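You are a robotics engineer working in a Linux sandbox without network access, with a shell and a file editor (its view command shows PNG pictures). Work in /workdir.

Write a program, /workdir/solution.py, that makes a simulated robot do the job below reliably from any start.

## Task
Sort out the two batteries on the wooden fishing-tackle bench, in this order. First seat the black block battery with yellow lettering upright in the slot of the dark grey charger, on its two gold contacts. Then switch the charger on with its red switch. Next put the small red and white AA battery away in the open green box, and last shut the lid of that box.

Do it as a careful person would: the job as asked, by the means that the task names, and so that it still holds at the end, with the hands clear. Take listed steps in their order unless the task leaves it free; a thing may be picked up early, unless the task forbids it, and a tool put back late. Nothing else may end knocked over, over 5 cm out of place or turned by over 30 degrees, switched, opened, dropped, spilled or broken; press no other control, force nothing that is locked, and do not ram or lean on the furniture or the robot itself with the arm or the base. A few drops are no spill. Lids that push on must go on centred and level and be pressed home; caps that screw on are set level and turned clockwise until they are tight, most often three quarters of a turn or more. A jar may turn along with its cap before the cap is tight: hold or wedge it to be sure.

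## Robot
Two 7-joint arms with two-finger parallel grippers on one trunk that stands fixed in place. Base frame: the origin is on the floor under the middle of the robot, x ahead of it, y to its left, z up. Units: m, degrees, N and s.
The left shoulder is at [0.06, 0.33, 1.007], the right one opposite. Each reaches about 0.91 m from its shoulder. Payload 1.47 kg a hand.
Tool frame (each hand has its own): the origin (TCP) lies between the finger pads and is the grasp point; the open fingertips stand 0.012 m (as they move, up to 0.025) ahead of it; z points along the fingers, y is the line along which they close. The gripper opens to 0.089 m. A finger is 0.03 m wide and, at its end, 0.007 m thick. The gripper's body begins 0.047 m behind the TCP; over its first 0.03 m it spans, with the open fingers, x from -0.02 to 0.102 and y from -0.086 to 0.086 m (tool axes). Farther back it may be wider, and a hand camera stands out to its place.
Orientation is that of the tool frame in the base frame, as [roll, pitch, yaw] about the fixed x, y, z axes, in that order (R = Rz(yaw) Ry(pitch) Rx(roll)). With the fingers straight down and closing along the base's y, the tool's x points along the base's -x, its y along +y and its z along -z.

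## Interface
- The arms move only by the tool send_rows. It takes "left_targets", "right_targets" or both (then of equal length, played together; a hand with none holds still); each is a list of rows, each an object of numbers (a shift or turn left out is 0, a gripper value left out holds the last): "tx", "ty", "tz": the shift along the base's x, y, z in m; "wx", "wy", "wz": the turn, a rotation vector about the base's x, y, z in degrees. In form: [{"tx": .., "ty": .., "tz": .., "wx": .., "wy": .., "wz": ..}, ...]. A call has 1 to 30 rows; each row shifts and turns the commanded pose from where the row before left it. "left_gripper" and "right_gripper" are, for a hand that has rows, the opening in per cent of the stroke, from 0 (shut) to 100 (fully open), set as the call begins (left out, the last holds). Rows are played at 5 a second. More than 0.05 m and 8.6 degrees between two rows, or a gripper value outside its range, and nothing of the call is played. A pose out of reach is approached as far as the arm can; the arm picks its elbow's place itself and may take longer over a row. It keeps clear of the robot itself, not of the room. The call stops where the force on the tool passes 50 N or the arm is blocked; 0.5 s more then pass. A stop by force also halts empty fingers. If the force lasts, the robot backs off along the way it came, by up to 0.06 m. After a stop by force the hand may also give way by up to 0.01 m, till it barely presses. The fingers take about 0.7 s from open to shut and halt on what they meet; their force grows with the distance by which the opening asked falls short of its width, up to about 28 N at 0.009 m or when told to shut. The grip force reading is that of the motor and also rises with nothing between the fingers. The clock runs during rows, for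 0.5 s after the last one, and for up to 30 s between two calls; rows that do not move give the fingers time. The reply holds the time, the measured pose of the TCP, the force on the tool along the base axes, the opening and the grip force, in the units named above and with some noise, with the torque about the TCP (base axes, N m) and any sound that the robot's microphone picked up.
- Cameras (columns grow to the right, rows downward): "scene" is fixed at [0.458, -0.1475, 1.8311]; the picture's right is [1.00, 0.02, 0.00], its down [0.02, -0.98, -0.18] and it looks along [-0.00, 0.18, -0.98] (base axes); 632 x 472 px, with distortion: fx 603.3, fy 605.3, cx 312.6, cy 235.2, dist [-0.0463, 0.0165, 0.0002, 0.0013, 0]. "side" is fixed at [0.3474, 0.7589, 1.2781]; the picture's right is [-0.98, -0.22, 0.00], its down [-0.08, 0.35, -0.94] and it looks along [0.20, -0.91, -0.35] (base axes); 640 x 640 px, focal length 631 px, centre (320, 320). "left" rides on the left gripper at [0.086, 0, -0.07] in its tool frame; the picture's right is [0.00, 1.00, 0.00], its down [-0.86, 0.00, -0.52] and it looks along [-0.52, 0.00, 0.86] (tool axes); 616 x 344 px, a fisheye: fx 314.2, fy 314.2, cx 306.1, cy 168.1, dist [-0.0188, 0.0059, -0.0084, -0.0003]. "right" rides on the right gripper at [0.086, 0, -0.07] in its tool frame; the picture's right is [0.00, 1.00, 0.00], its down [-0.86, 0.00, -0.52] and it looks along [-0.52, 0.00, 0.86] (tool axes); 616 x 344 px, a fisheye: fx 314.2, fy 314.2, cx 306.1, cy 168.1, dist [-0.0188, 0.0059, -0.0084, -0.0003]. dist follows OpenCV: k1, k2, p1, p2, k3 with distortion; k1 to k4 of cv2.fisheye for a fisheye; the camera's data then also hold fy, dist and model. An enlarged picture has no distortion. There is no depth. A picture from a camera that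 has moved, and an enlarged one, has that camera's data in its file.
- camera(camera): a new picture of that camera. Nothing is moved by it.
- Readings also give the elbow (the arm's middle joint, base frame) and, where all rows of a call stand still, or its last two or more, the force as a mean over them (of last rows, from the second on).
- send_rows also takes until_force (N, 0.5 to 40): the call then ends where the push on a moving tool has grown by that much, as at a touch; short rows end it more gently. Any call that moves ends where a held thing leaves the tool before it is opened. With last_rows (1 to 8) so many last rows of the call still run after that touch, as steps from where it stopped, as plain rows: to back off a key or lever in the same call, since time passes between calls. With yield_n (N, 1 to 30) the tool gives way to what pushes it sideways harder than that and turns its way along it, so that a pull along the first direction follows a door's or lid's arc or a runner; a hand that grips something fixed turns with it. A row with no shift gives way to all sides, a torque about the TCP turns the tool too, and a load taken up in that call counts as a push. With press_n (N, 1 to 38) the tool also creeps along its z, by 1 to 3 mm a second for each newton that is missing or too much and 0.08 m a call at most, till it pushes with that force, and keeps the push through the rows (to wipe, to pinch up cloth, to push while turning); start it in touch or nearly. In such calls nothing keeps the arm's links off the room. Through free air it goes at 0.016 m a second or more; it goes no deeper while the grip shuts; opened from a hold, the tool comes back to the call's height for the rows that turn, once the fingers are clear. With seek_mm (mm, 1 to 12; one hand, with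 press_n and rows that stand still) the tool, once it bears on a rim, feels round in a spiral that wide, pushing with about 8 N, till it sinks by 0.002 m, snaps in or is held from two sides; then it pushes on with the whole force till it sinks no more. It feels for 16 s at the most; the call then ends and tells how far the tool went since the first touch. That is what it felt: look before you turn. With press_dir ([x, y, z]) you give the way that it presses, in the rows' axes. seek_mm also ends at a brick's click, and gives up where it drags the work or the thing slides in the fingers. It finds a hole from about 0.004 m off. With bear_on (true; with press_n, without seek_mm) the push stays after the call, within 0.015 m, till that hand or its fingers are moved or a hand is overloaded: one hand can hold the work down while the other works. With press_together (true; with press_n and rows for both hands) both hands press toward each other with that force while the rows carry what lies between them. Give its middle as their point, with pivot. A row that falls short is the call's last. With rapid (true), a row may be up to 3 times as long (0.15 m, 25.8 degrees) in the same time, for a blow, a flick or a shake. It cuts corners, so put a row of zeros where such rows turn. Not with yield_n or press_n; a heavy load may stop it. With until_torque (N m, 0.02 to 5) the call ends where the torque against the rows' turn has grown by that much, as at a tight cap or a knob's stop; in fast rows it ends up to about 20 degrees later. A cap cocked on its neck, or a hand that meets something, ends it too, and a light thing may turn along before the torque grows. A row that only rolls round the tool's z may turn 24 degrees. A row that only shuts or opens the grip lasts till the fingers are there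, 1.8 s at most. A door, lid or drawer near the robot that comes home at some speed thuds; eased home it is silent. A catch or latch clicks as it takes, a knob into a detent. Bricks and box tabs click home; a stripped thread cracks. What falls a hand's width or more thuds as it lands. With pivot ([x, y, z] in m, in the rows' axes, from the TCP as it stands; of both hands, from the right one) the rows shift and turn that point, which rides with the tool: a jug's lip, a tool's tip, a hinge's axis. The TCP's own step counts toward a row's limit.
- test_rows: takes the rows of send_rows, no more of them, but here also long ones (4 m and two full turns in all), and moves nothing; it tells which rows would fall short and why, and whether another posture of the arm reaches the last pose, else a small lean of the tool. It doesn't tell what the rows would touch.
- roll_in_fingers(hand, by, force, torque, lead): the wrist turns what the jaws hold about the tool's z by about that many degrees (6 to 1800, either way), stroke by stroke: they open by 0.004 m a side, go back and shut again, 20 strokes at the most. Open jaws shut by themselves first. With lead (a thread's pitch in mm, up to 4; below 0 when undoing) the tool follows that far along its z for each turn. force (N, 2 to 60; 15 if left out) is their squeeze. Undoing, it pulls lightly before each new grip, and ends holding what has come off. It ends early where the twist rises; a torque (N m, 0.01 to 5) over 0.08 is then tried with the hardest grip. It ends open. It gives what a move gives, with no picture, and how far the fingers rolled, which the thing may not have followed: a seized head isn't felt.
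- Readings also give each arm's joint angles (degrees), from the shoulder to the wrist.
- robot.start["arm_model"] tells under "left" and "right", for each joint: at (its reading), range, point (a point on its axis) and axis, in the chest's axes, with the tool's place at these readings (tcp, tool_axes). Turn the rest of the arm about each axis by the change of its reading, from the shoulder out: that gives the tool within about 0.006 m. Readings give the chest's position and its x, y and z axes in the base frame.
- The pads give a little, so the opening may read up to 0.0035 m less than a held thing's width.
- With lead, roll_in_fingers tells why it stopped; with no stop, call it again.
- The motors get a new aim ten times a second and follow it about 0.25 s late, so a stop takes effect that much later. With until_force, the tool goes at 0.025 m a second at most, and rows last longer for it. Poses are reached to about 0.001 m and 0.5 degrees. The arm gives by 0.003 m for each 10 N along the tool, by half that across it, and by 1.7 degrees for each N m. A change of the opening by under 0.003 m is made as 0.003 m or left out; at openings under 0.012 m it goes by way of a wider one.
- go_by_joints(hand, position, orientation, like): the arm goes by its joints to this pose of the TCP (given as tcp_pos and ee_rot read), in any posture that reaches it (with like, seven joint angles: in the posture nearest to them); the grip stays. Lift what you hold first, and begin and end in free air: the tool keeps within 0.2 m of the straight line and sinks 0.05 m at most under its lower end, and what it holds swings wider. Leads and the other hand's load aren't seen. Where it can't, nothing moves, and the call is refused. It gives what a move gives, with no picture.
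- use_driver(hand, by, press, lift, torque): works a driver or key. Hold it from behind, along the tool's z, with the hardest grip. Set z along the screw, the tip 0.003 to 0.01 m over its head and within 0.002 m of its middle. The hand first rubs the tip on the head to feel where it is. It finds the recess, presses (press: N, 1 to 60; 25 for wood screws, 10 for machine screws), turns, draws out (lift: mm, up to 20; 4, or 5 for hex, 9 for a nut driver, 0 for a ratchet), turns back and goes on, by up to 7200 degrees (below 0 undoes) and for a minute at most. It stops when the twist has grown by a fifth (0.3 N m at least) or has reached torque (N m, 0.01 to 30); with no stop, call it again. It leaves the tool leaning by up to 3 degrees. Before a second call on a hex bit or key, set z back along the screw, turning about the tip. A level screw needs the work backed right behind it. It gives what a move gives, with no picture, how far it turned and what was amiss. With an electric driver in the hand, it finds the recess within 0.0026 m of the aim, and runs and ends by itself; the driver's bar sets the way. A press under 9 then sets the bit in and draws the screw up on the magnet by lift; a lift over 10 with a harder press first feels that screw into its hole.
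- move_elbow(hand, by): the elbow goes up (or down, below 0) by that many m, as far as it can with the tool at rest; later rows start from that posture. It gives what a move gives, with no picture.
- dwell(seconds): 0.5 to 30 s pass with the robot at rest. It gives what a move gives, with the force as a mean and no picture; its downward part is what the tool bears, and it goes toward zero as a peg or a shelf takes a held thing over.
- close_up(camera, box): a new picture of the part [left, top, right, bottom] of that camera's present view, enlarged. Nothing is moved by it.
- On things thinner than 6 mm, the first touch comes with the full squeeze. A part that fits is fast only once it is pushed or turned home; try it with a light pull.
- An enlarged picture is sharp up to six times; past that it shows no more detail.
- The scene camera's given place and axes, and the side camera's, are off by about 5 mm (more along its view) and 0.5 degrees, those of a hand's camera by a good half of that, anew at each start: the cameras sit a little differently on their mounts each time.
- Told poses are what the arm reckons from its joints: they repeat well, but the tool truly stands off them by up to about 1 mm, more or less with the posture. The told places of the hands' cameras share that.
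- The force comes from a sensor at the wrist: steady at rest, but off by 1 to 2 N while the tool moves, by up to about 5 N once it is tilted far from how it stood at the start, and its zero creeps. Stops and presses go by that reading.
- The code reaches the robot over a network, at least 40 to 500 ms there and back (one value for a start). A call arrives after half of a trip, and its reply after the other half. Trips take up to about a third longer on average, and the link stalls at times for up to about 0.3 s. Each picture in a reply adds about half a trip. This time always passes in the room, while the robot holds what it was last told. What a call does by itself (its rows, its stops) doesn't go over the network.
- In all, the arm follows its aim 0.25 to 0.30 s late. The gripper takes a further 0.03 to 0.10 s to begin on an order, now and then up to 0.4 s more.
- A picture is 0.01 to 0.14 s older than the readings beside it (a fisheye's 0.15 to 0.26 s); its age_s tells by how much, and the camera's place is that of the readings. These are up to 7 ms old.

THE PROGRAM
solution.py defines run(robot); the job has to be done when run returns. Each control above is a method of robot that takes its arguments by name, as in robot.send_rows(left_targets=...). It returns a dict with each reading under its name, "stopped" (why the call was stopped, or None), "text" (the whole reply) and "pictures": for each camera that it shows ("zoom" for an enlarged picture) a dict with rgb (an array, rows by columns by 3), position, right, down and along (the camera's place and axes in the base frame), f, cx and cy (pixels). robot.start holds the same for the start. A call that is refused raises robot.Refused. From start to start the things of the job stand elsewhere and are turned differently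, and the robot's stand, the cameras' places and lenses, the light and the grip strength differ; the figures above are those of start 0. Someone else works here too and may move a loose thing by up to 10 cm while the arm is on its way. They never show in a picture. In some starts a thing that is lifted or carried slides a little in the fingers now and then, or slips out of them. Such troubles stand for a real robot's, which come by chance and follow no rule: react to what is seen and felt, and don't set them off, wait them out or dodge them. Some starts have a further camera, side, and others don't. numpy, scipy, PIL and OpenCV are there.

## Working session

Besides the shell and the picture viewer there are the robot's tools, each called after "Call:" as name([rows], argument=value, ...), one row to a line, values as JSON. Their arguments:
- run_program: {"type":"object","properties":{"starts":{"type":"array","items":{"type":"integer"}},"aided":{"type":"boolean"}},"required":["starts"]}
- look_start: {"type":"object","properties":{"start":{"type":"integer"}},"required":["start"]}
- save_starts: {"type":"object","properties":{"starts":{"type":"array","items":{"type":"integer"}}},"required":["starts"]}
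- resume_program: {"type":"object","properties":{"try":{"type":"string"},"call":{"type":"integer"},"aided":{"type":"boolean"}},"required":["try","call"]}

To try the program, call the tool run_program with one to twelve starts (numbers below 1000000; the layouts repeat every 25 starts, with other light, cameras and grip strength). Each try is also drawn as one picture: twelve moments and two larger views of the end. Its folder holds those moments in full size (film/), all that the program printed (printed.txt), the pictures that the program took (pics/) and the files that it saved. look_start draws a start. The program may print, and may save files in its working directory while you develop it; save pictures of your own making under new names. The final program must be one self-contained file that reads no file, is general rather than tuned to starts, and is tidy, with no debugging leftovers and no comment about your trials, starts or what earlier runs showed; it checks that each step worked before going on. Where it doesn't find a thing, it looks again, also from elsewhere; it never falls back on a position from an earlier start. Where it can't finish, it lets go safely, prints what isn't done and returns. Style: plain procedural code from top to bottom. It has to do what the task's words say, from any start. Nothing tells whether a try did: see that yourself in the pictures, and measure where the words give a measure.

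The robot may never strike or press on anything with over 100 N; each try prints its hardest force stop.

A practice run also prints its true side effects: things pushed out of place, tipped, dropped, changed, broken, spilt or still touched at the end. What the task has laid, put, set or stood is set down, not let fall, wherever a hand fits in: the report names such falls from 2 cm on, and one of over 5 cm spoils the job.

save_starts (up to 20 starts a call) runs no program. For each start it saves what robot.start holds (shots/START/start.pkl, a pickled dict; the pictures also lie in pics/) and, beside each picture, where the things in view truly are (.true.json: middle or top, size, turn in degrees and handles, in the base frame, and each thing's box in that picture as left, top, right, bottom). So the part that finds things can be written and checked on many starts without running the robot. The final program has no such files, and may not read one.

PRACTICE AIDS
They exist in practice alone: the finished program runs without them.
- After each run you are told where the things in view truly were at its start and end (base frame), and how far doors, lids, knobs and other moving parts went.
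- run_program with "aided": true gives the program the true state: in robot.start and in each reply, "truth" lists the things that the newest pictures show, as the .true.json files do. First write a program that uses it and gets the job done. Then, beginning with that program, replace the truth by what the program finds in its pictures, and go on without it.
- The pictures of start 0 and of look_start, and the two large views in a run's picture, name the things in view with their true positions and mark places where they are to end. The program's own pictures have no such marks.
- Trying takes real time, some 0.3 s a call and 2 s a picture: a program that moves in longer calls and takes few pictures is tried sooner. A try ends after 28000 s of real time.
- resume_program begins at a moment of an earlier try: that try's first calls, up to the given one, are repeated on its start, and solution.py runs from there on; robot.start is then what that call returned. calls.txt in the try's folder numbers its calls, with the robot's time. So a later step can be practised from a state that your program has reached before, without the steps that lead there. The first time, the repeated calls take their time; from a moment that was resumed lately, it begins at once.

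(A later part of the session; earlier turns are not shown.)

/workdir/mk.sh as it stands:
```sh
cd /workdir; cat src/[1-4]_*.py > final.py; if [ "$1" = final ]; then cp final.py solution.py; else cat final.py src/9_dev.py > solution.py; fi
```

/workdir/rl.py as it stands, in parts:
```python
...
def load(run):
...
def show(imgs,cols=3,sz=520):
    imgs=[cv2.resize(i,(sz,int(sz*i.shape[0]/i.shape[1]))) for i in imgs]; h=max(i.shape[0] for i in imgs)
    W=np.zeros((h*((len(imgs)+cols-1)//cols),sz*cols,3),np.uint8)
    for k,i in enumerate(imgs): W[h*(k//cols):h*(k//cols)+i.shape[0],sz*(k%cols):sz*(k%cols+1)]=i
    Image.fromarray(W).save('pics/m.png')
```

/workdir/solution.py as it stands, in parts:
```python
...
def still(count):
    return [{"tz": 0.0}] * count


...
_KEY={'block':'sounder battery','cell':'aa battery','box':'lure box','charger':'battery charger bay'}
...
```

View /workdir/pics/m.png

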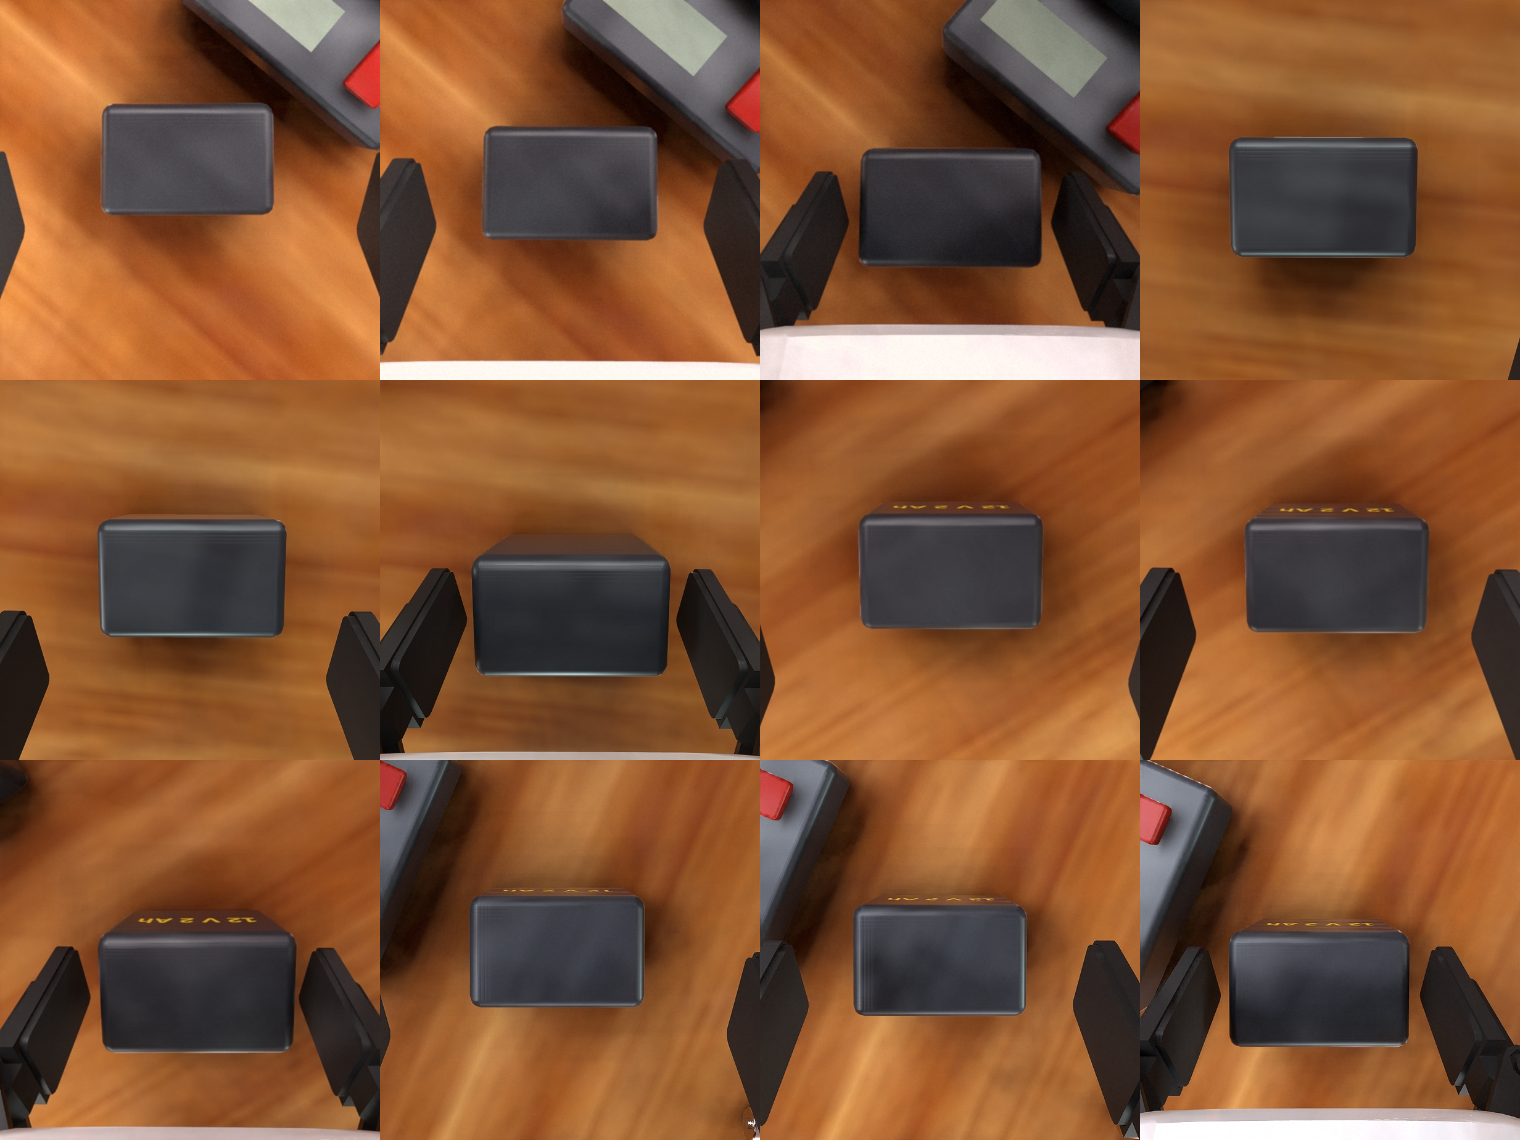

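```bash
cd /workdir; cat > t_drop.py <<'E'

# ---- emulated drops (practice only)
import random as _rnd
_DR={'block':_rnd.uniform(3,45),'cell':_rnd.uniform(3,45)}
_call3=call
def call(job,control,**k):
    hd=job['held']
    if control=='send_rows' and hd and hd['name'] in _DR and hd['hand']+'_targets' in k and hd['hand']+'_gripper' not in k:
        h=hd['hand']; rows=k[h+'_targets']; n=hd['name']
        if 'until_force' in k: _DR[n]=min(_DR[n],1)
        if _DR[n]<len(rows):
            m=max(1,int(_DR.pop(n)))
            _call3(job,control,**{h+'_targets':rows[:m]+still(1)})
            _call3(job,control,**{h+'_targets':still(5),h+'_gripper':100.0 if n=='block' else 40.0})
            r=_call3(job,control,**{h+'_targets':[{'tz':0.015}]*2+still(5)})
            r=_call3(job,control,**{h+'_targets':still(5),h+'_gripper':0.0})
            t=[t for t in call(job,'camera',camera='scene').get('truth',[]) if t['name']==_KEY[n]]
            print('DROP',n,r[h+'_tcp_pos'],r[h+'_width'],t and (t[0]['centre'],t[0]['tilt']))
            return dict(r,stopped='emulated: the held thing left the tool')
        _DR[n]-=len(rows)
    return _call3(job,control,**k)
E
sh mk.sh; cat t_drop.py >> solution.py; python -c "import solution"; grep -h -B3 "SLIP" runs/0*/log.txt | grep -E "SLIP|lifted" | cut -c1-120 | tail -40
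```

```text
[18] lifted t=50.0 27.1
[19]    l [0.6269, 0.1385, 0.8914] F [-0.2, 0.2, 0.0] w 0.0   SLIP in row 9  t=52.5 
[18]    l [0.5895, 0.002, 0.8797] F [0.4, 0.4, -0.5] w 0.0   SLIP in row 8  t=50.6 
[40] lifted t=120.6 27.5
[41]    l [0.569, 0.0524, 0.8792] F [0.0, -0.3, 0.1] w 0.0   SLIP in row 15 t=124.5 
[152] lifted t=355.8 28.2
[153]    l [0.5956, 0.1038, 0.8809] F [-0.5, -0.6, 0.7] w 0.0   SLIP in row 7  t=358.0 
[18] lifted t=48.7 27.5
[19]    l [0.627, 0.1479, 0.8971] F [-1.7, 0.1, 0.5] w 0.0391   SLIP in row 13 t=51.9 
[24] lifted t=48.4 27.9
[25]    l [0.5294, 0.0852, 0.9494] F [-0.3, 0.4, -0.6] w 0.0  thud SLIP in row 7  t=51.7 
[44] lifted t=83.1 27.8
[45]    l [0.6248, 0.1916, 0.8793] F [-0.1, 0.0, -0.3] w 0.0   SLIP in row 11 t=86.8 
[104] lifted t=194.1 27.9
[105]    l [0.5588, 0.107, 0.8799] F [-0.2, -0.3, -0.8] w 0.0239   SLIP in row 6  t=197.4 
[24] lifted t=49.6 25.0
[25]    l [0.6309, 0.2044, 0.8966] F [0.1, 0.0, 0.2] w 0.0337   SLIP in row 14 t=53.3 
[24] lifted t=48.6 26.6
[25]    l [0.6326, 0.15, 0.8963] F [0.2, 0.1, 0.0] w 0.0   SLIP in row 14 t=52.5 
[24]    l [0.7366, 0.0163, 0.8771] F [-0.9, 0.3, 0.7] w 0.0   SLIP in row 8  t=51.6 
[26]    l [0.7366, 0.0164, 0.8771] F [-0.6, 0.3, 0.4] w 0.0   SLIP in row 6  t=53.9 
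[23]    l [0.5864, 0.0039, 0.88] F [0.4, 0.0, -0.1] w 0.0   SLIP in row 7  t=49.3 
```

Call:
run_program(starts=[112,113,114,115,116,117,118,119], aided=true)

```text
start 112: the program ran to its end; ended at 317 s after 153 calls; force stops 0; side effects: none; picture: runs/013_start112/film.png
truly, at the start (base frame, m): sounder battery middle [0.738, -0.04, 0.825], turned -145.0 degrees; battery charger bay top [0.77, 0.1, 0.832], turned -90.0 degrees; battery charger switch middle [0.708, 0.065, 0.835], turned to -10.0 degrees (shut -10.0, open 10.0); aa battery middle [0.668, 0.252, 0.807], turned 166.0 degrees; lure box middle [0.552, -0.17, 0.825], turned 102.0 degrees; lure box lid middle [0.482, -0.185, 0.92], turned to 100.0 degrees (shut 0.0, open 100.0); spoon lure middle [0.495, 0.247, 0.811], turned -90.0 degrees; spoon lure middle [0.499, 0.296, 0.811], turned -77.0 degrees; lure tray middle [0.51, 0.33, 0.812], turned -90.0 degrees; wobbler lure middle [0.513, 0.345, 0.816], turned -86.0 degrees; wobbler lure middle [0.503, 0.387, 0.816], turned -79.0 degrees; oil lantern middle [0.64, -0.43, 0.977], turned -90.0 degrees; wobbler lure middle [0.504, 0.425, 0.816], turned -85.0 degrees; oil lantern globe middle [0.638, -0.43, 0.929], slid to -0.0 (shut 0.0, open 0.04); oil lantern wick dial middle [0.571, -0.43, 0.832], turned to 0.0 degrees (shut 0.0, open 90.0)
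truly, at the end (base frame, m): sounder battery middle [0.773, 0.101, 0.857], turned -90.0 degrees; battery charger bay top [0.77, 0.1, 0.832], turned -90.0 degrees; battery charger switch middle [0.708, 0.065, 0.835], turned to 10.0 degrees (shut -10.0, open 10.0); aa battery middle [0.569, -0.164, 0.815], turned -167.0 degrees; lure box middle [0.551, -0.17, 0.825], turned 103.0 degrees; lure box lid middle [0.552, -0.17, 0.857], turned to -0.0 degrees (shut 0.0, open 100.0); wobbler lure middle [0.503, 0.387, 0.816], turned -79.0 degrees; wobbler lure middle [0.513, 0.345, 0.816], turned -86.0 degrees; wobbler lure middle [0.504, 0.425, 0.816], turned -85.0 degrees; spoon lure middle [0.499, 0.296, 0.811], turned -77.0 degrees; lure tray middle [0.51, 0.33, 0.812], turned -90.0 degrees; spoon lure middle [0.495, 0.247, 0.811], turned -90.0 degrees; oil lantern middle [0.64, -0.43, 0.977], turned -90.0 degrees; oil lantern globe middle [0.638, -0.43, 0.929], slid to -0.0 (shut 0.0, open 0.04); oil lantern wick dial middle [0.571, -0.43, 0.832], turned to 0.0 degrees (shut 0.0, open 90.0)
truly, parts that move: battery charger switch turns from -10 (shut) to 10 (open) degrees: -10 at the start, -10 to 10 on the way, 10 at the end; lure box lid turns from 0 (shut) to 100 (open) degrees: 100 at the start, -0 to 100 on the way, -0 at the end; oil lantern globe slides from 0 (shut) to 40 (open) mm: -0 at the start, -0 to -0 on the way, -0 at the end; oil lantern wick dial turns from 0 (shut) to 90 (open) degrees: 0 at the start, 0 to 0 on the way, 0 at the end; kitchen scale tare button slides from 0 (shut) to 2 (open) mm: -0 at the start, -0 to -0 on the way, -0 at the end; dynamo lamp crank turns from 0 (shut) to 360 (open) degrees: 0 at the start, 0 to 0 on the way,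 0 at the end; dynamo lamp switch turns from -10 (shut) to 10 (open) degrees: -10 at the start, -10 to -10 on the way, -10 at the end
DROP block [0.7072, -0.0373, 0.9095] 0.0 ([0.707, -0.04, 0.825], 0)
seat the block battery in the charger: the left hand was held up: emulated: the held thing left the tool
DROP cell [0.5307, -0.0323, 0.929] 0.0 ([0.527, -0.033, 0.807], 16)
put the AA battery in the box: the left hand was held up: emulated: the held thing left the tool
All done.
cpu 37

start 113: the program ran to its end; ended at 754 s after 342 calls; force stops 0; side effects: pack tipped; picture: runs/013_start113/film.png
truly, at the start (base frame, m): sounder battery middle [0.532, 0.058, 0.825], turned -85.0 degrees; battery charger bay top [0.77, 0.15, 0.832], turned -90.0 degrees; battery charger switch middle [0.708, 0.115, 0.835], turned to -10.0 degrees (shut -10.0, open 10.0); aa battery middle [0.647, 0.334, 0.807], turned 16.0 degrees; lure box middle [0.454, -0.187, 0.825], turned -20.0 degrees; lure box lid middle [0.478, -0.119, 0.92], turned to 100.0 degrees (shut 0.0, open 100.0); spoon lure middle [0.495, 0.297, 0.811], turned -90.0 degrees; spoon lure middle [0.499, 0.346, 0.811], turned -77.0 degrees; lure tray middle [0.51, 0.38, 0.812], turned -90.0 degrees; wobbler lure middle [0.513, 0.395, 0.816], turned -86.0 degrees; wobbler lure middle [0.503, 0.437, 0.816], turned -79.0 degrees; oil lantern middle [0.64, -0.38, 0.977], turned -90.0 degrees; oil lantern globe middle [0.638, -0.38, 0.929], slid to -0.0 (shut 0.0, open 0.04); wobbler lure middle [0.504, 0.475, 0.816], turned -85.0 degrees
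truly, at the end (base frame, m): sounder battery middle [0.771, 0.15, 0.854], turned -91.0 degrees; battery charger bay top [0.77, 0.15, 0.832], turned -90.0 degrees; battery charger switch middle [0.708, 0.115, 0.835], turned to -10.0 degrees (shut -10.0, open 10.0); aa battery middle [0.647, 0.334, 0.807], turned 16.0 degrees; lure box middle [0.454, -0.187, 0.825], turned -20.0 degrees; lure box lid middle [0.478, -0.119, 0.92], turned to 100.0 degrees (shut 0.0, open 100.0); spoon lure middle [0.499, 0.346, 0.811], turned -77.0 degrees; wobbler lure middle [0.513, 0.395, 0.816], turned -86.0 degrees; wobbler lure middle [0.503, 0.437, 0.816], turned -79.0 degrees; spoon lure middle [0.495, 0.297, 0.811], turned -90.0 degrees; lure tray middle [0.51, 0.38, 0.812], turned -90.0 degrees; wobbler lure middle [0.504, 0.475, 0.816], turned -85.0 degrees; oil lantern middle [0.64, -0.38, 0.977], turned -90.0 degrees; oil lantern globe middle [0.638, -0.38, 0.929], slid to -0.0 (shut 0.0, open 0.04); oil lantern wick dial middle [0.571, -0.38, 0.832], turned to 0.0 degrees (shut 0.0, open 90.0)
truly, parts that move: battery charger switch turns from -10 (shut) to 10 (open) degrees: -10 at the start, -10 to -10 on the way, -10 at the end; lure box lid turns from 0 (shut) to 100 (open) degrees: 100 at the start, 100 to 100 on the way, 100 at the end; oil lantern globe slides from 0 (shut) to 40 (open) mm: -0 at the start, -0 to -0 on the way, -0 at the end; oil lantern wick dial turns from 0 (shut) to 90 (open) degrees: 0 at the start, 0 to 0 on the way, 0 at the end; tackle bench sixth drawer slides from 0 (shut) to 394 (open) mm: 0 at the start, 0 to 0 on the way, 0 at the end; kitchen scale tare button slides from 0 (shut) to 2 (open) mm: -0 at the start, -0 to -0 on the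 way, -0 at the end; dynamo lamp crank turns from 0 (shut) to 360 (open) degrees: 0 at the start, 0 to 0 on the way, 0 at the end; dynamo lamp switch turns from -10 (shut) to 10 (open) degrees: -10 at the start, -10 to -10 on the way, -10 at the end
DROP block [0.665, 0.1516, 0.9612] 0.0 ([0.631, 0.116, 0.822], 90)
seat the block battery in the charger: the left hand was held up: emulated: the held thing left the tool
seat the block battery in the charger: the block does not sit on the slot's floor
seat the block battery in the charger: the left hand was held up: stopped in row 6 (left hand): the held thing
seat the block battery in the charger: the left hand was held up: stopped in row 6 (left hand): the held thing
seat the block battery in the charger: the left hand was held up: stopped in row 8 (left hand): the held thing
seat the block battery in the charger: the block does not sit on the slot's floor
seat the block battery in the charger: the block does not sit on the slot's floor
seat the block battery in the charger: the left hand was held up: stopped in row 8 (left hand): the held thing
seat the block battery in the charger: the block does not sit on the slot's floor
seat the block battery in the charger: the left hand was held up: stopped in row 8 (left hand): the held thing
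Not done: seat the block battery in the charger; switch the charger on; put the AA battery in the box; shut th
cpu 258

start 114: the program ran to its end; ended at 271 s after 132 calls; force stops 0; side effects: battery was dropped, not set down; aa battery was let fall 6 cm into its place; picture: runs/013_start114/film.png
truly, at the start (base frame, m): sounder battery middle [0.507, 0.128, 0.825], turned -143.0 degrees; battery charger bay top [0.77, 0.2, 0.832], turned -90.0 degrees; battery charger switch middle [0.708, 0.165, 0.835], turned to -10.0 degrees (shut -10.0, open 10.0); aa battery middle [0.414, 0.196, 0.807], turned -72.0 degrees; lure box middle [0.476, -0.163, 0.825], turned -17.0 degrees; lure box lid middle [0.497, -0.095, 0.92], turned to 100.0 degrees (shut 0.0, open 100.0); oil lantern middle [0.64, -0.33, 0.977], turned -90.0 degrees; spoon lure middle [0.495, 0.347, 0.811], turned -90.0 degrees; oil lantern globe middle [0.638, -0.33, 0.929], slid to -0.0 (shut 0.0, open 0.04); spoon lure middle [0.499, 0.396, 0.811], turned -77.0 degrees; oil lantern wick dial middle [0.571, -0.33, 0.832], turned to 0.0 degrees (shut 0.0, open 90.0)
truly, at the end (base frame, m): sounder battery middle [0.771, 0.201, 0.857], turned 90.0 degrees; battery charger bay top [0.77, 0.2, 0.832], turned -90.0 degrees; battery charger switch middle [0.708, 0.165, 0.835], turned to 10.0 degrees (shut -10.0, open 10.0); aa battery middle [0.47, -0.182, 0.815], turned -109.0 degrees; lure box middle [0.476, -0.162, 0.825], turned -17.0 degrees; lure box lid middle [0.476, -0.163, 0.857], turned to -0.0 degrees (shut 0.0, open 100.0); spoon lure middle [0.495, 0.347, 0.811], turned -90.0 degrees; spoon lure middle [0.499, 0.396, 0.811], turned -77.0 degrees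; wobbler lure middle [0.513, 0.445, 0.816], turned -86.0 degrees; lure tray middle [0.51, 0.43, 0.812], turned -90.0 degrees; wobbler lure middle [0.503, 0.487, 0.816], turned -79.0 degrees; oil lantern middle [0.64, -0.33, 0.977], turned -90.0 degrees; oil lantern globe middle [0.638, -0.33, 0.929], slid to -0.0 (shut 0.0, open 0.04); wobbler lure middle [0.504, 0.525, 0.816], turned -85.0 degrees; oil lantern wick dial middle [0.571, -0.33, 0.832], turned to 0.0 degrees (shut 0.0, open 90.0)
truly, parts that move: battery charger switch turns from -10 (shut) to 10 (open) degrees: -10 at the start, -10 to 10 on the way, 10 at the end; lure box lid turns from 0 (shut) to 100 (open) degrees: 100 at the start, -0 to 100 on the way, -0 at the end; oil lantern globe slides from 0 (shut) to 40 (open) mm: -0 at the start, -0 to -0 on the way, -0 at the end; oil lantern wick dial turns from 0 (shut) to 90 (open) degrees: 0 at the start, 0 to 0 on the way, 0 at the end; tackle bench sixth drawer slides from 0 (shut) to 394 (open) mm: 0 at the start, 0 to 0 on the way, 0 at the end; kitchen scale tare button slides from 0 (shut) to 2 (open) mm: -0 at the start, -0 to -0 on the way, -0 at the end; dynamo lamp crank turns from 0 (shut) to 360 (open) degrees: 0 at the start, 0 to 0 on the way, 0 at the end; dynamo lamp switch turns from -10 (shut) to 10 (open) degrees: -10 at the start, -10 to -10 on the way, -10 at the end
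DROP block [0.6057, 0.1854, 0.9094] 0.0 ([0.597, 0.176, 0.825], 0)
seat the block battery in the charger: the left hand was held up: emulated: the held thing left the tool
DROP cell [0.4713, -0.1781, 0.9251] 0.0 ([0.47, -0.183, 0.815], 0)
put the AA battery in the box: the left hand was held up: emulated: the held thing left the tool
All done.
cpu 36

start 115: the program ran to its end; ended at 322 s after 155 calls; force stops 0; side effects: none; picture: runs/013_start115/film.png
truly, at the start (base frame, m): sounder battery middle [0.483, 0.046, 0.825], turned -149.0 degrees; battery charger bay top [0.77, 0.2, 0.832], turned -90.0 degrees; battery charger switch middle [0.708, 0.165, 0.835], turned to -10.0 degrees (shut -10.0, open 10.0); aa battery middle [0.435, 0.278, 0.807], turned -22.0 degrees; lure box middle [0.561, -0.092, 0.825], turned 81.0 degrees; lure box lid middle [0.49, -0.081, 0.92], turned to 100.0 degrees (shut 0.0, open 100.0); oil lantern middle [0.64, -0.33, 0.977], turned -90.0 degrees; oil lantern globe middle [0.638, -0.33, 0.929], slid to -0.0 (shut 0.0, open 0.04); oil lantern wick dial middle [0.571, -0.33, 0.832], turned to 0.0 degrees (shut 0.0, open 90.0); spoon lure middle [0.495, 0.347, 0.811], turned -90.0 degrees; spoon lure middle [0.499, 0.396, 0.811], turned -77.0 degrees
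truly, at the end (base frame, m): sounder battery middle [0.771, 0.2, 0.857], turned -90.0 degrees; battery charger bay top [0.77, 0.2, 0.832], turned -90.0 degrees; battery charger switch middle [0.708, 0.165, 0.835], turned to 10.0 degrees (shut -10.0, open 10.0); aa battery middle [0.58, -0.092, 0.815], turned -9.0 degrees; lure box middle [0.561, -0.092, 0.825], turned 81.0 degrees; lure box lid middle [0.562, -0.092, 0.857], turned to -0.0 degrees (shut 0.0, open 100.0); spoon lure middle [0.495, 0.347, 0.811], turned -90.0 degrees; spoon lure middle [0.499, 0.396, 0.811], turned -77.0 degrees; wobbler lure middle [0.513, 0.445, 0.816], turned -86.0 degrees; lure tray middle [0.51, 0.43, 0.812], turned -90.0 degrees; wobbler lure middle [0.503, 0.487, 0.816], turned -79.0 degrees; oil lantern middle [0.64, -0.33, 0.977], turned -90.0 degrees; oil lantern globe middle [0.638, -0.33, 0.929], slid to -0.0 (shut 0.0, open 0.04); wobbler lure middle [0.504, 0.525, 0.816], turned -85.0 degrees; oil lantern wick dial middle [0.571, -0.33, 0.832], turned to 0.0 degrees (shut 0.0, open 90.0)
truly, parts that move: battery charger switch turns from -10 (shut) to 10 (open) degrees: -10 at the start, -10 to 10 on the way, 10 at the end; lure box lid turns from 0 (shut) to 100 (open) degrees: 100 at the start, -0 to 100 on the way, -0 at the end; oil lantern globe slides from 0 (shut) to 40 (open) mm: -0 at the start, -0 to -0 on the way, -0 at the end; oil lantern wick dial turns from 0 (shut) to 90 (open) degrees: 0 at the start, 0 to 0 on the way, 0 at the end; tackle bench sixth drawer slides from 0 (shut) to 394 (open) mm: 0 at the start, 0 to 0 on the way, 0 at the end; kitchen scale tare button slides from 0 (shut) to 2 (open) mm: -0 at the start, -0 to -0 on the way, -0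 at the end; tackle bench seventh drawer slides from 0 (shut) to 394 (open) mm: 0 at the start, 0 to 0 on the way, 0 at the end; dynamo lamp crank turns from 0 (shut) to 360 (open) degrees: 0 at the start, 0 to 0 on the way, 0 at the end
DROP block [0.6293, 0.1604, 0.9261] 0.0 ([0.646, 0.16, 0.825], 0)
seat the block battery in the charger: the left hand was held up: emulated: the held thing left the tool
DROP cell [0.4565, 0.259, 0.9022] 0.0 ([0.462, 0.257, 0.807], 1)
put the AA battery in the box: the left hand was held up: emulated: the held thing left the tool
All done.
cpu 37

start 116: the program ran to its end; ended at 363 s after 155 calls; force stops 0; side effects: none; picture: runs/013_start116/film.png
truly, at the start (base frame, m): sounder battery middle [0.584, -0.185, 0.825], turned -102.0 degrees; battery charger bay top [0.77, 0.1, 0.832], turned -90.0 degrees; battery charger switch middle [0.708, 0.065, 0.835], turned to -10.0 degrees (shut -10.0, open 10.0); aa battery middle [0.639, 0.183, 0.807], turned -155.0 degrees; lure box middle [0.459, -0.165, 0.825], turned -113.0 degrees; lure box lid middle [0.525, -0.193, 0.92], turned to 100.0 degrees (shut 0.0, open 100.0); spoon lure middle [0.495, 0.247, 0.811], turned -90.0 degrees; spoon lure middle [0.499, 0.296, 0.811], turned -77.0 degrees; wobbler lure middle [0.513, 0.345, 0.816], turned -86.0 degrees; lure tray middle [0.51, 0.33, 0.812], turned -90.0 degrees; wobbler lure middle [0.503, 0.387, 0.816], turned -79.0 degrees; oil lantern middle [0.64, -0.43, 0.977], turned -90.0 degrees
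truly, at the end (base frame, m): sounder battery middle [0.77, 0.1, 0.857], turned 90.0 degrees; battery charger bay top [0.77, 0.1, 0.832], turned -90.0 degrees; battery charger switch middle [0.708, 0.065, 0.835], turned to 10.0 degrees (shut -10.0, open 10.0); aa battery middle [0.44, -0.164, 0.815], turned -24.0 degrees; lure box middle [0.46, -0.165, 0.825], turned -113.0 degrees; lure box lid middle [0.459, -0.165, 0.857], turned to -0.0 degrees (shut 0.0, open 100.0); wobbler lure middle [0.503, 0.387, 0.816], turned -79.0 degrees; wobbler lure middle [0.513, 0.345, 0.816], turned -86.0 degrees; wobbler lure middle [0.504, 0.425, 0.816], turned -85.0 degrees; spoon lure middle [0.499, 0.296, 0.811], turned -77.0 degrees; lure tray middle [0.51, 0.33, 0.812], turned -90.0 degrees; spoon lure middle [0.495, 0.247, 0.811], turned -90.0 degrees; oil lantern middle [0.64, -0.43, 0.977], turned -90.0 degrees; oil lantern globe middle [0.638, -0.43, 0.929], slid to -0.0 (shut 0.0, open 0.04); oil lantern wick dial middle [0.571, -0.43, 0.832], turned to 0.0 degrees (shut 0.0, open 90.0)
truly, parts that move: battery charger switch turns from -10 (shut) to 10 (open) degrees: -10 at the start, -10 to 10 on the way, 10 at the end; lure box lid turns from 0 (shut) to 100 (open) degrees: 100 at the start, -0 to 100 on the way, -0 at the end; oil lantern globe slides from 0 (shut) to 40 (open) mm: -0 at the start, -0 to -0 on the way, -0 at the end; oil lantern wick dial turns from 0 (shut) to 90 (open) degrees: 0 at the start, 0 to 0 on the way, 0 at the end; kitchen scale tare button slides from 0 (shut) to 2 (open) mm: -0 at the start, -0 to -0 on the way, -0 at the end; dynamo lamp crank turns from 0 (shut) to 360 (open) degrees: 0 at the start, 0 to 0 on the way, 0 at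 the end; dynamo lamp switch turns from -10 (shut) to 10 (open) degrees: -10 at the start, -10 to -10 on the way, -10 at the end; tackle bench seventh drawer slides from 0 (shut) to 394 (open) mm: 0 at the start, 0 to 0 on the way, 0 at the end
DROP block [0.5529, 0.0256, 0.9096] 0.0 ([0.55, 0.04, 0.825], 0)
seat the block battery in the charger: the right hand was held up: emulated: the held thing left the tool
DROP cell [0.6364, 0.1835, 0.8784] 0.0 ([0.638, 0.184, 0.807], 0)
put the AA battery in the box: the left hand was held up: emulated: the held thing left the tool
All done.
cpu 69

start 117: the program ran to its end; ended at 428 s after 180 calls; force stops 0; side effects: none; picture: runs/013_start117/film.png
truly, at the start (base frame, m): sounder battery middle [0.564, 0.158, 0.825], turned 151.0 degrees; battery charger bay top [0.77, 0.2, 0.832], turned -90.0 degrees; battery charger switch middle [0.708, 0.165, 0.835], turned to -10.0 degrees (shut -10.0, open 10.0); aa battery middle [0.537, 0.26, 0.807], turned -168.0 degrees; lure box middle [0.461, -0.196, 0.825], turned 131.0 degrees; lure box lid middle [0.407, -0.243, 0.92], turned to 100.0 degrees (shut 0.0, open 100.0); spoon lure middle [0.495, 0.347, 0.811], turned -90.0 degrees; oil lantern middle [0.64, -0.33, 0.977], turned -90.0 degrees; spoon lure middle [0.499, 0.396, 0.811], turned -77.0 degrees; oil lantern globe middle [0.638, -0.33, 0.929], slid to -0.0 (shut 0.0, open 0.04); lure tray middle [0.51, 0.43, 0.812], turned -90.0 degrees; wobbler lure middle [0.513, 0.445, 0.816], turned -86.0 degrees; oil lantern wick dial middle [0.571, -0.33, 0.832], turned to 0.0 degrees (shut 0.0, open 90.0)
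truly, at the end (base frame, m): sounder battery middle [0.769, 0.201, 0.857], turned 90.0 degrees; battery charger bay top [0.769, 0.2, 0.832], turned -90.0 degrees; battery charger switch middle [0.708, 0.165, 0.835], turned to 10.0 degrees (shut -10.0, open 10.0); aa battery middle [0.468, -0.18, 0.815], turned -139.0 degrees; lure box middle [0.461, -0.196, 0.825], turned 131.0 degrees; lure box lid middle [0.461, -0.196, 0.857], turned to -0.0 degrees (shut 0.0, open 100.0); spoon lure middle [0.495, 0.347, 0.811], turned -90.0 degrees; spoon lure middle [0.499, 0.396, 0.811], turned -77.0 degrees; wobbler lure middle [0.513, 0.445, 0.816], turned -86.0 degrees; lure tray middle [0.51, 0.43, 0.812], turned -90.0 degrees; wobbler lure middle [0.503, 0.487, 0.816], turned -79.0 degrees; oil lantern middle [0.64, -0.33, 0.977], turned -90.0 degrees; oil lantern globe middle [0.638, -0.33, 0.929], slid to -0.0 (shut 0.0, open 0.04); wobbler lure middle [0.504, 0.525, 0.816], turned -85.0 degrees; oil lantern wick dial middle [0.571, -0.33, 0.832], turned to 0.0 degrees (shut 0.0, open 90.0)
truly, parts that move: battery charger switch turns from -10 (shut) to 10 (open) degrees: -10 at the start, -10 to 10 on the way, 10 at the end; lure box lid turns from 0 (shut) to 100 (open) degrees: 100 at the start, -0 to 100 on the way, -0 at the end; oil lantern globe slides from 0 (shut) to 40 (open) mm: -0 at the start, -0 to -0 on the way, -0 at the end; oil lantern wick dial turns from 0 (shut) to 90 (open) degrees: 0 at the start, 0 to 0 on the way, 0 at the end; dynamo lamp crank turns from 0 (shut) to 360 (open) degrees: 0 at the start, 0 to 0 on the way, 0 at the end; kitchen scale tare button slides from 0 (shut) to 2 (open) mm: -0 at the start, -0 to -0 on the way,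 -0 at the end; dynamo lamp switch turns from -10 (shut) to 10 (open) degrees: -10 at the start, -10 to -10 on the way, -10 at the end
DROP block [0.7626, 0.2002, 0.9435] 0.0 ([0.766, 0.201, 0.857], 0)
seat the block battery in the charger: the block is not in the fingers as it should be
DROP cell [0.5318, 0.2592, 0.8718] 0.0 ([0.536, 0.259, 0.807], 6)
put the AA battery in the box: the left hand was held up: emulated: the held thing left the tool
All done.
cpu 76

start 118: the program ran to its end; ended at 326 s after 156 calls; force stops 0; side effects: none; picture: runs/013_start118/film.png
truly, at the start (base frame, m): sounder battery middle [0.509, 0.156, 0.825], turned 130.0 degrees; battery charger bay top [0.77, 0.15, 0.832], turned -90.0 degrees; battery charger switch middle [0.708, 0.115, 0.835], turned to -10.0 degrees (shut -10.0, open 10.0); aa battery middle [0.425, 0.132, 0.807], turned -7.0 degrees; lure box middle [0.448, -0.227, 0.825], turned -118.0 degrees; lure box lid middle [0.511, -0.261, 0.92], turned to 100.0 degrees (shut 0.0, open 100.0); spoon lure middle [0.495, 0.297, 0.811], turned -90.0 degrees; oil lantern middle [0.64, -0.38, 0.977], turned -90.0 degrees; oil lantern globe middle [0.638, -0.38, 0.929], slid to -0.0 (shut 0.0, open 0.04); spoon lure middle [0.499, 0.346, 0.811], turned -77.0 degrees; oil lantern wick dial middle [0.571, -0.38, 0.832], turned to 0.0 degrees (shut 0.0, open 90.0)
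truly, at the end (base frame, m): sounder battery middle [0.771, 0.15, 0.857], turned 90.0 degrees; battery charger bay top [0.77, 0.15, 0.832], turned -90.0 degrees; battery charger switch middle [0.708, 0.115, 0.835], turned to 10.0 degrees (shut -10.0, open 10.0); aa battery middle [0.435, -0.211, 0.815], turned 152.0 degrees; lure box middle [0.449, -0.227, 0.825], turned -119.0 degrees; lure box lid middle [0.448, -0.227, 0.857], turned to -0.0 degrees (shut 0.0, open 100.0); spoon lure middle [0.499, 0.346, 0.811], turned -77.0 degrees; wobbler lure middle [0.513, 0.395, 0.816], turned -86.0 degrees; wobbler lure middle [0.503, 0.437, 0.816], turned -79.0 degrees; spoon lure middle [0.495, 0.297, 0.811], turned -90.0 degrees; lure tray middle [0.51, 0.38, 0.812], turned -90.0 degrees; wobbler lure middle [0.504, 0.475, 0.816], turned -85.0 degrees; oil lantern middle [0.64, -0.38, 0.977], turned -90.0 degrees; oil lantern globe middle [0.638, -0.38, 0.929], slid to -0.0 (shut 0.0, open 0.04); oil lantern wick dial middle [0.571, -0.38, 0.832], turned to 0.0 degrees (shut 0.0, open 90.0)
truly, parts that move: battery charger switch turns from -10 (shut) to 10 (open) degrees: -10 at the start, -10 to 10 on the way, 10 at the end; lure box lid turns from 0 (shut) to 100 (open) degrees: 100 at the start, -0 to 100 on the way, -0 at the end; oil lantern globe slides from 0 (shut) to 40 (open) mm: -0 at the start, -0 to -0 on the way, -0 at the end; oil lantern wick dial turns from 0 (shut) to 90 (open) degrees: 0 at the start, 0 to 0 on the way, 0 at the end; dynamo lamp crank turns from 0 (shut) to 360 (open) degrees: 0 at the start, 0 to 0 on the way, 0 at the end; dynamo lamp switch turns from -10 (shut) to 10 (open) degrees: -10 at the start, -10 to -10 on the way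, -10 at the end; kitchen scale tare button slides from 0 (shut) to 2 (open) mm: -0 at the start, -0 to -0 on the way, -0 at the end; tackle bench eighth drawer slides from 0 (shut) to 394 (open) mm: 0 at the start, 0 to 0 on the way, 0 at the end
DROP block [0.6002, 0.1515, 0.9093] 0.0 ([0.607, 0.152, 0.825], 0)
seat the block battery in the charger: the left hand was held up: emulated: the held thing left the tool
DROP cell [0.4914, -0.1319, 0.9271] 0.0 ([0.493, -0.128, 0.807], 3)
put the AA battery in the box: the right hand was held up: emulated: the held thing left the tool
All done.
cpu 36

start 119: the program ran to its end; ended at 269 s after 136 calls; force stops 0; side effects: battery was dropped, not set down; aa battery was let fall 6 cm into its place; picture: runs/013_start119/film.png
truly, at the start (base frame, m): sounder battery middle [0.658, 0.048, 0.825], turned -39.0 degrees; battery charger bay top [0.82, 0.1, 0.832], turned -90.0 degrees; battery charger switch middle [0.758, 0.065, 0.835], turned to -10.0 degrees (shut -10.0, open 10.0); aa battery middle [0.458, 0.136, 0.807], turned 69.0 degrees; lure box middle [0.666, -0.131, 0.825], turned -142.0 degrees; lure box lid middle [0.711, -0.187, 0.92], turned to 100.0 degrees (shut 0.0, open 100.0); spoon lure middle [0.545, 0.247, 0.811], turned -90.0 degrees; spoon lure middle [0.549, 0.296, 0.811], turned -77.0 degrees; wobbler lure middle [0.563, 0.345, 0.816], turned -86.0 degrees; lure tray middle [0.56, 0.33, 0.812], turned -90.0 degrees
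truly, at the end (base frame, m): sounder battery middle [0.821, 0.097, 0.857], turned -89.0 degrees; battery charger bay top [0.82, 0.1, 0.832], turned -90.0 degrees; battery charger switch middle [0.758, 0.065, 0.835], turned to 10.0 degrees (shut -10.0, open 10.0); aa battery middle [0.652, -0.116, 0.815], turned 128.0 degrees; lure box middle [0.666, -0.131, 0.825], turned -141.0 degrees; lure box lid middle [0.666, -0.131, 0.857], turned to -0.0 degrees (shut 0.0, open 100.0); wobbler lure middle [0.553, 0.387, 0.816], turned -79.0 degrees; wobbler lure middle [0.554, 0.425, 0.816], turned -85.0 degrees; wobbler lure middle [0.563, 0.345, 0.816], turned -86.0 degrees; spoon lure middle [0.549, 0.296, 0.811], turned -77.0 degrees; lure tray middle [0.56, 0.33, 0.812], turned -90.0 degrees; spoon lure middle [0.545, 0.247, 0.811], turned -90.0 degrees
truly, parts that move: battery charger switch turns from -10 (shut) to 10 (open) degrees: -10 at the start, -10 to 10 on the way, 10 at the end; lure box lid turns from 0 (shut) to 100 (open) degrees: 100 at the start, -0 to 100 on the way, -0 at the end; oil lantern globe slides from 0 (shut) to 40 (open) mm: -0 at the start, -0 to -0 on the way, -0 at the end; oil lantern wick dial turns from 0 (shut) to 90 (open) degrees: 0 at the start, 0 to 0 on the way, 0 at the end; tackle bench sixth drawer slides from 0 (shut) to 394 (open) mm: 0 at the start, 0 to 0 on the way, 0 at the end; kitchen scale tare button slides from 0 (shut) to 2 (open) mm: -0 at the start, -0 to -0 on the way, -0 at the end; dynamo lamp crank turns from 0 (shut) to 360 (open) degrees: 0 at the start, 0 to 0 on the way, 0 at the end; dynamo lamp switch turns from -10 (shut) to 10 (open) degrees: -10 at the start, -10 to -10 on the way, -10 at the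 end
DROP block [0.6693, 0.0737, 0.9192] 0.0 ([0.661, 0.072, 0.825], 0)
seat the block battery in the charger: the left hand was held up: emulated: the held thing left the tool
DROP cell [0.6543, -0.1197, 0.921] 0.0 ([0.651, -0.116, 0.815], 1)
put the AA battery in the box: the cell is not in the fingers as it should be
All done.
cpu 34
```

```bash
cd /workdir; cat > tb.py <<'E'
exec(open('rl.py').read())
L=load('runs/013_start113')
ks=[n for n,d in L.items() if 'dist' not in d['pic'] and n>28]
print(ks)
log=open('runs/013_start113/log.txt').read()
ims=[L[n]['pic']['rgb'] for n in ks[:20]]
show(ims,cols=5,sz=310)
E
python tb.py; sed -n 1,50p runs/013_start113/log.txt | cut -c1-170
```

```text
[40, 41, 44, 46, 48, 53, 56, 61, 73, 74, 75, 76, 77, 80, 82, 88, 95, 96, 99, 101, 103, 115, 116, 119, 121, 123, 136, 137, 140, 142, 144, 156, 157, 160, 162, 164, 169, 172, 177, 190, 191, 192, 193, 194, 197, 199, 205, 213, 214, 217, 219, 221, 226, 229, 234, 247, 248, 249, 250, 251, 254, 256, 267, 268, 269, 270, 271, 274, 276, 282, 290, 291, 294, 296, 298, 303, 306, 311, 324, 325, 326, 327, 328, 331, 333]
[5] lens [-3.2 -4.   1.4] 0.99
[8] lens [ 3.5 -1.8 -2.1] 0.75
[14] take block left final room 0.030 w 0.07 slant 0 [  0.53   0.06   0.84   2.19 -24.9    5.03] -> [  0.77   0.15   0.88   0.18 -25.     0.42] err [-0.7  0.5] 0.0
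[17] look l block 1.00 err [2.3 0.4] -0.2 
[19] look l block 1.00 err [ 2.4 -0.2] -0.4 
[21] look l block 1.00 err [2.1 0. ] -0.4 
[24] lifted t=46.9 20.0
[26] HELD off [-3.1 -1.2  1. ] tilt 0
[26] look l charger 0.94 err [ 1.4 -0.3] -0.2 
[31] HELD off [ -37.3  -35.6 -120.1] tilt 90
DROP block [0.665, 0.1516, 0.9612] 0.0 ([0.631, 0.116, 0.822], 90)
Setback while trying to seat the block battery in the charger: the left hand was held up: emulated: the held thing left the tool
[32] HELD off [ -37.3  -35.6 -120.1] tilt 90
[41] take block left final room 0.030 w 0.07 slant 0 [  0.63   0.12   0.84   4.68 -24.56  10.78] -> [  0.77   0.15   0.88   0.5  -25.     1.14] err [0.5 0.6] -0.2
[44] look l block 0.93 err [ 2.7 -0.8] -0.0 
[46] look l block 0.86 err [ 3.4 -1.4] -0.2 
[48] look l block 0.91 err [4.  2.7] -0.3 
[51] HELD off [-2.  -1.6 -3.4] tilt 90
[51] lifted t=90.4 19.5
[53] HELD off [-2.2 -0.9 -2.9] tilt 90
[53] look l charger 0.94 err [ 1.3 -0.2] -0.2 
[56] HELD off [-2.7 -0.5 -7.2] tilt 92
[58]    l [0.7683, 0.1494, 0.8813] F [-0.3, 0.6, -1.3] w 0.0699   TOUCH t=101.4 
[58] lower 0.0052
[61] look l charger 0.98 err [2.6 0.5] 0.2 
[64]    l [0.7754, 0.1505, 0.9045] F [-0.4, 0.6, 1.0] w 0.0   TOUCH t=114.3 
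[65]    l [0.7755, 0.1503, 0.9044] F [-0.4, 0.5, 0.9] w 0.0   TOUCH t=116.3 
[65] press height -0.0055 sunk 0.0001
[66]    l [0.7755, 0.1501, 0.9045] F [-0.1, 0.4, 1.1] w 0.0   TOUCH t=119.6 
[66] press height -0.0054 sunk 0.0000
Setback while trying to seat the block battery in the charger: the block does not sit on the slot's floor
[72] find scene charger () [0.6] err [-2.9  2.5] -0.5 lid 100.0
[76] find scene block [0.63, 0.48, 0.52] 0.92 err [-2.9  4.5] -0.5 ['block']
[77] take block left STAGE room 0.011 w 0.07 slant 0 [  0.76   0.15   0.88  -0.21 -25.    -0.47] -> [  0.54   0.03   0.84   4.34 -24.62  10.  ] err [-2.9  4.5] -0.5
[80] look l charger 0.98 err [2.5 0.6] 0.1 
[82] look l charger 0.98 err [2.7 0.7] 0.4 
[86] HELD off [-2.8 -1.5 -3.2] tilt 90
[86] lifted t=181.9 20.1
[88] HELD off [-3.5 -1.  -3. ] tilt 90
[90]    l [0.5374, 0.0294, 0.8452] F [-0.6, 0.4, -1.7] w 0.0699   TOUCH t=191.4 
[90] lower 0.0011
[95] find scene block [0.88] 0.80 err [ 0.7 -0.1] 0.8 []
[96] take block left final room 0.021 w 0.07 slant 0 [  0.54   0.03   0.84   4.69 -24.56  10.82] -> [  0.77   0.15   0.88   0.48 -25.     1.1 ] err [ 0.7 -0.1] 0.8
[99] look l block 0.94 err [ 2.3 -1.2] 0.4 
[101] look l block 0.84 err [ 2.8 -2.1] 0.4 
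[103] look l block 0.91 err [3.6 2. ] 0.2 
[106] HELD off [-2.7 -0.9 -2.8] tilt 90
[106] lifted t=219.5 19.7
[107]    l [0.6053, 0.1177, 0.8794] F [-0.6, 0.3, 0.1] w 0.0   SLIP in row 6  t=221.8 
Setback while trying to seat the block battery in the charger: the left hand was held up: stopped in row 6 (left hand): the held thing left the tool; the commanded pose i
```

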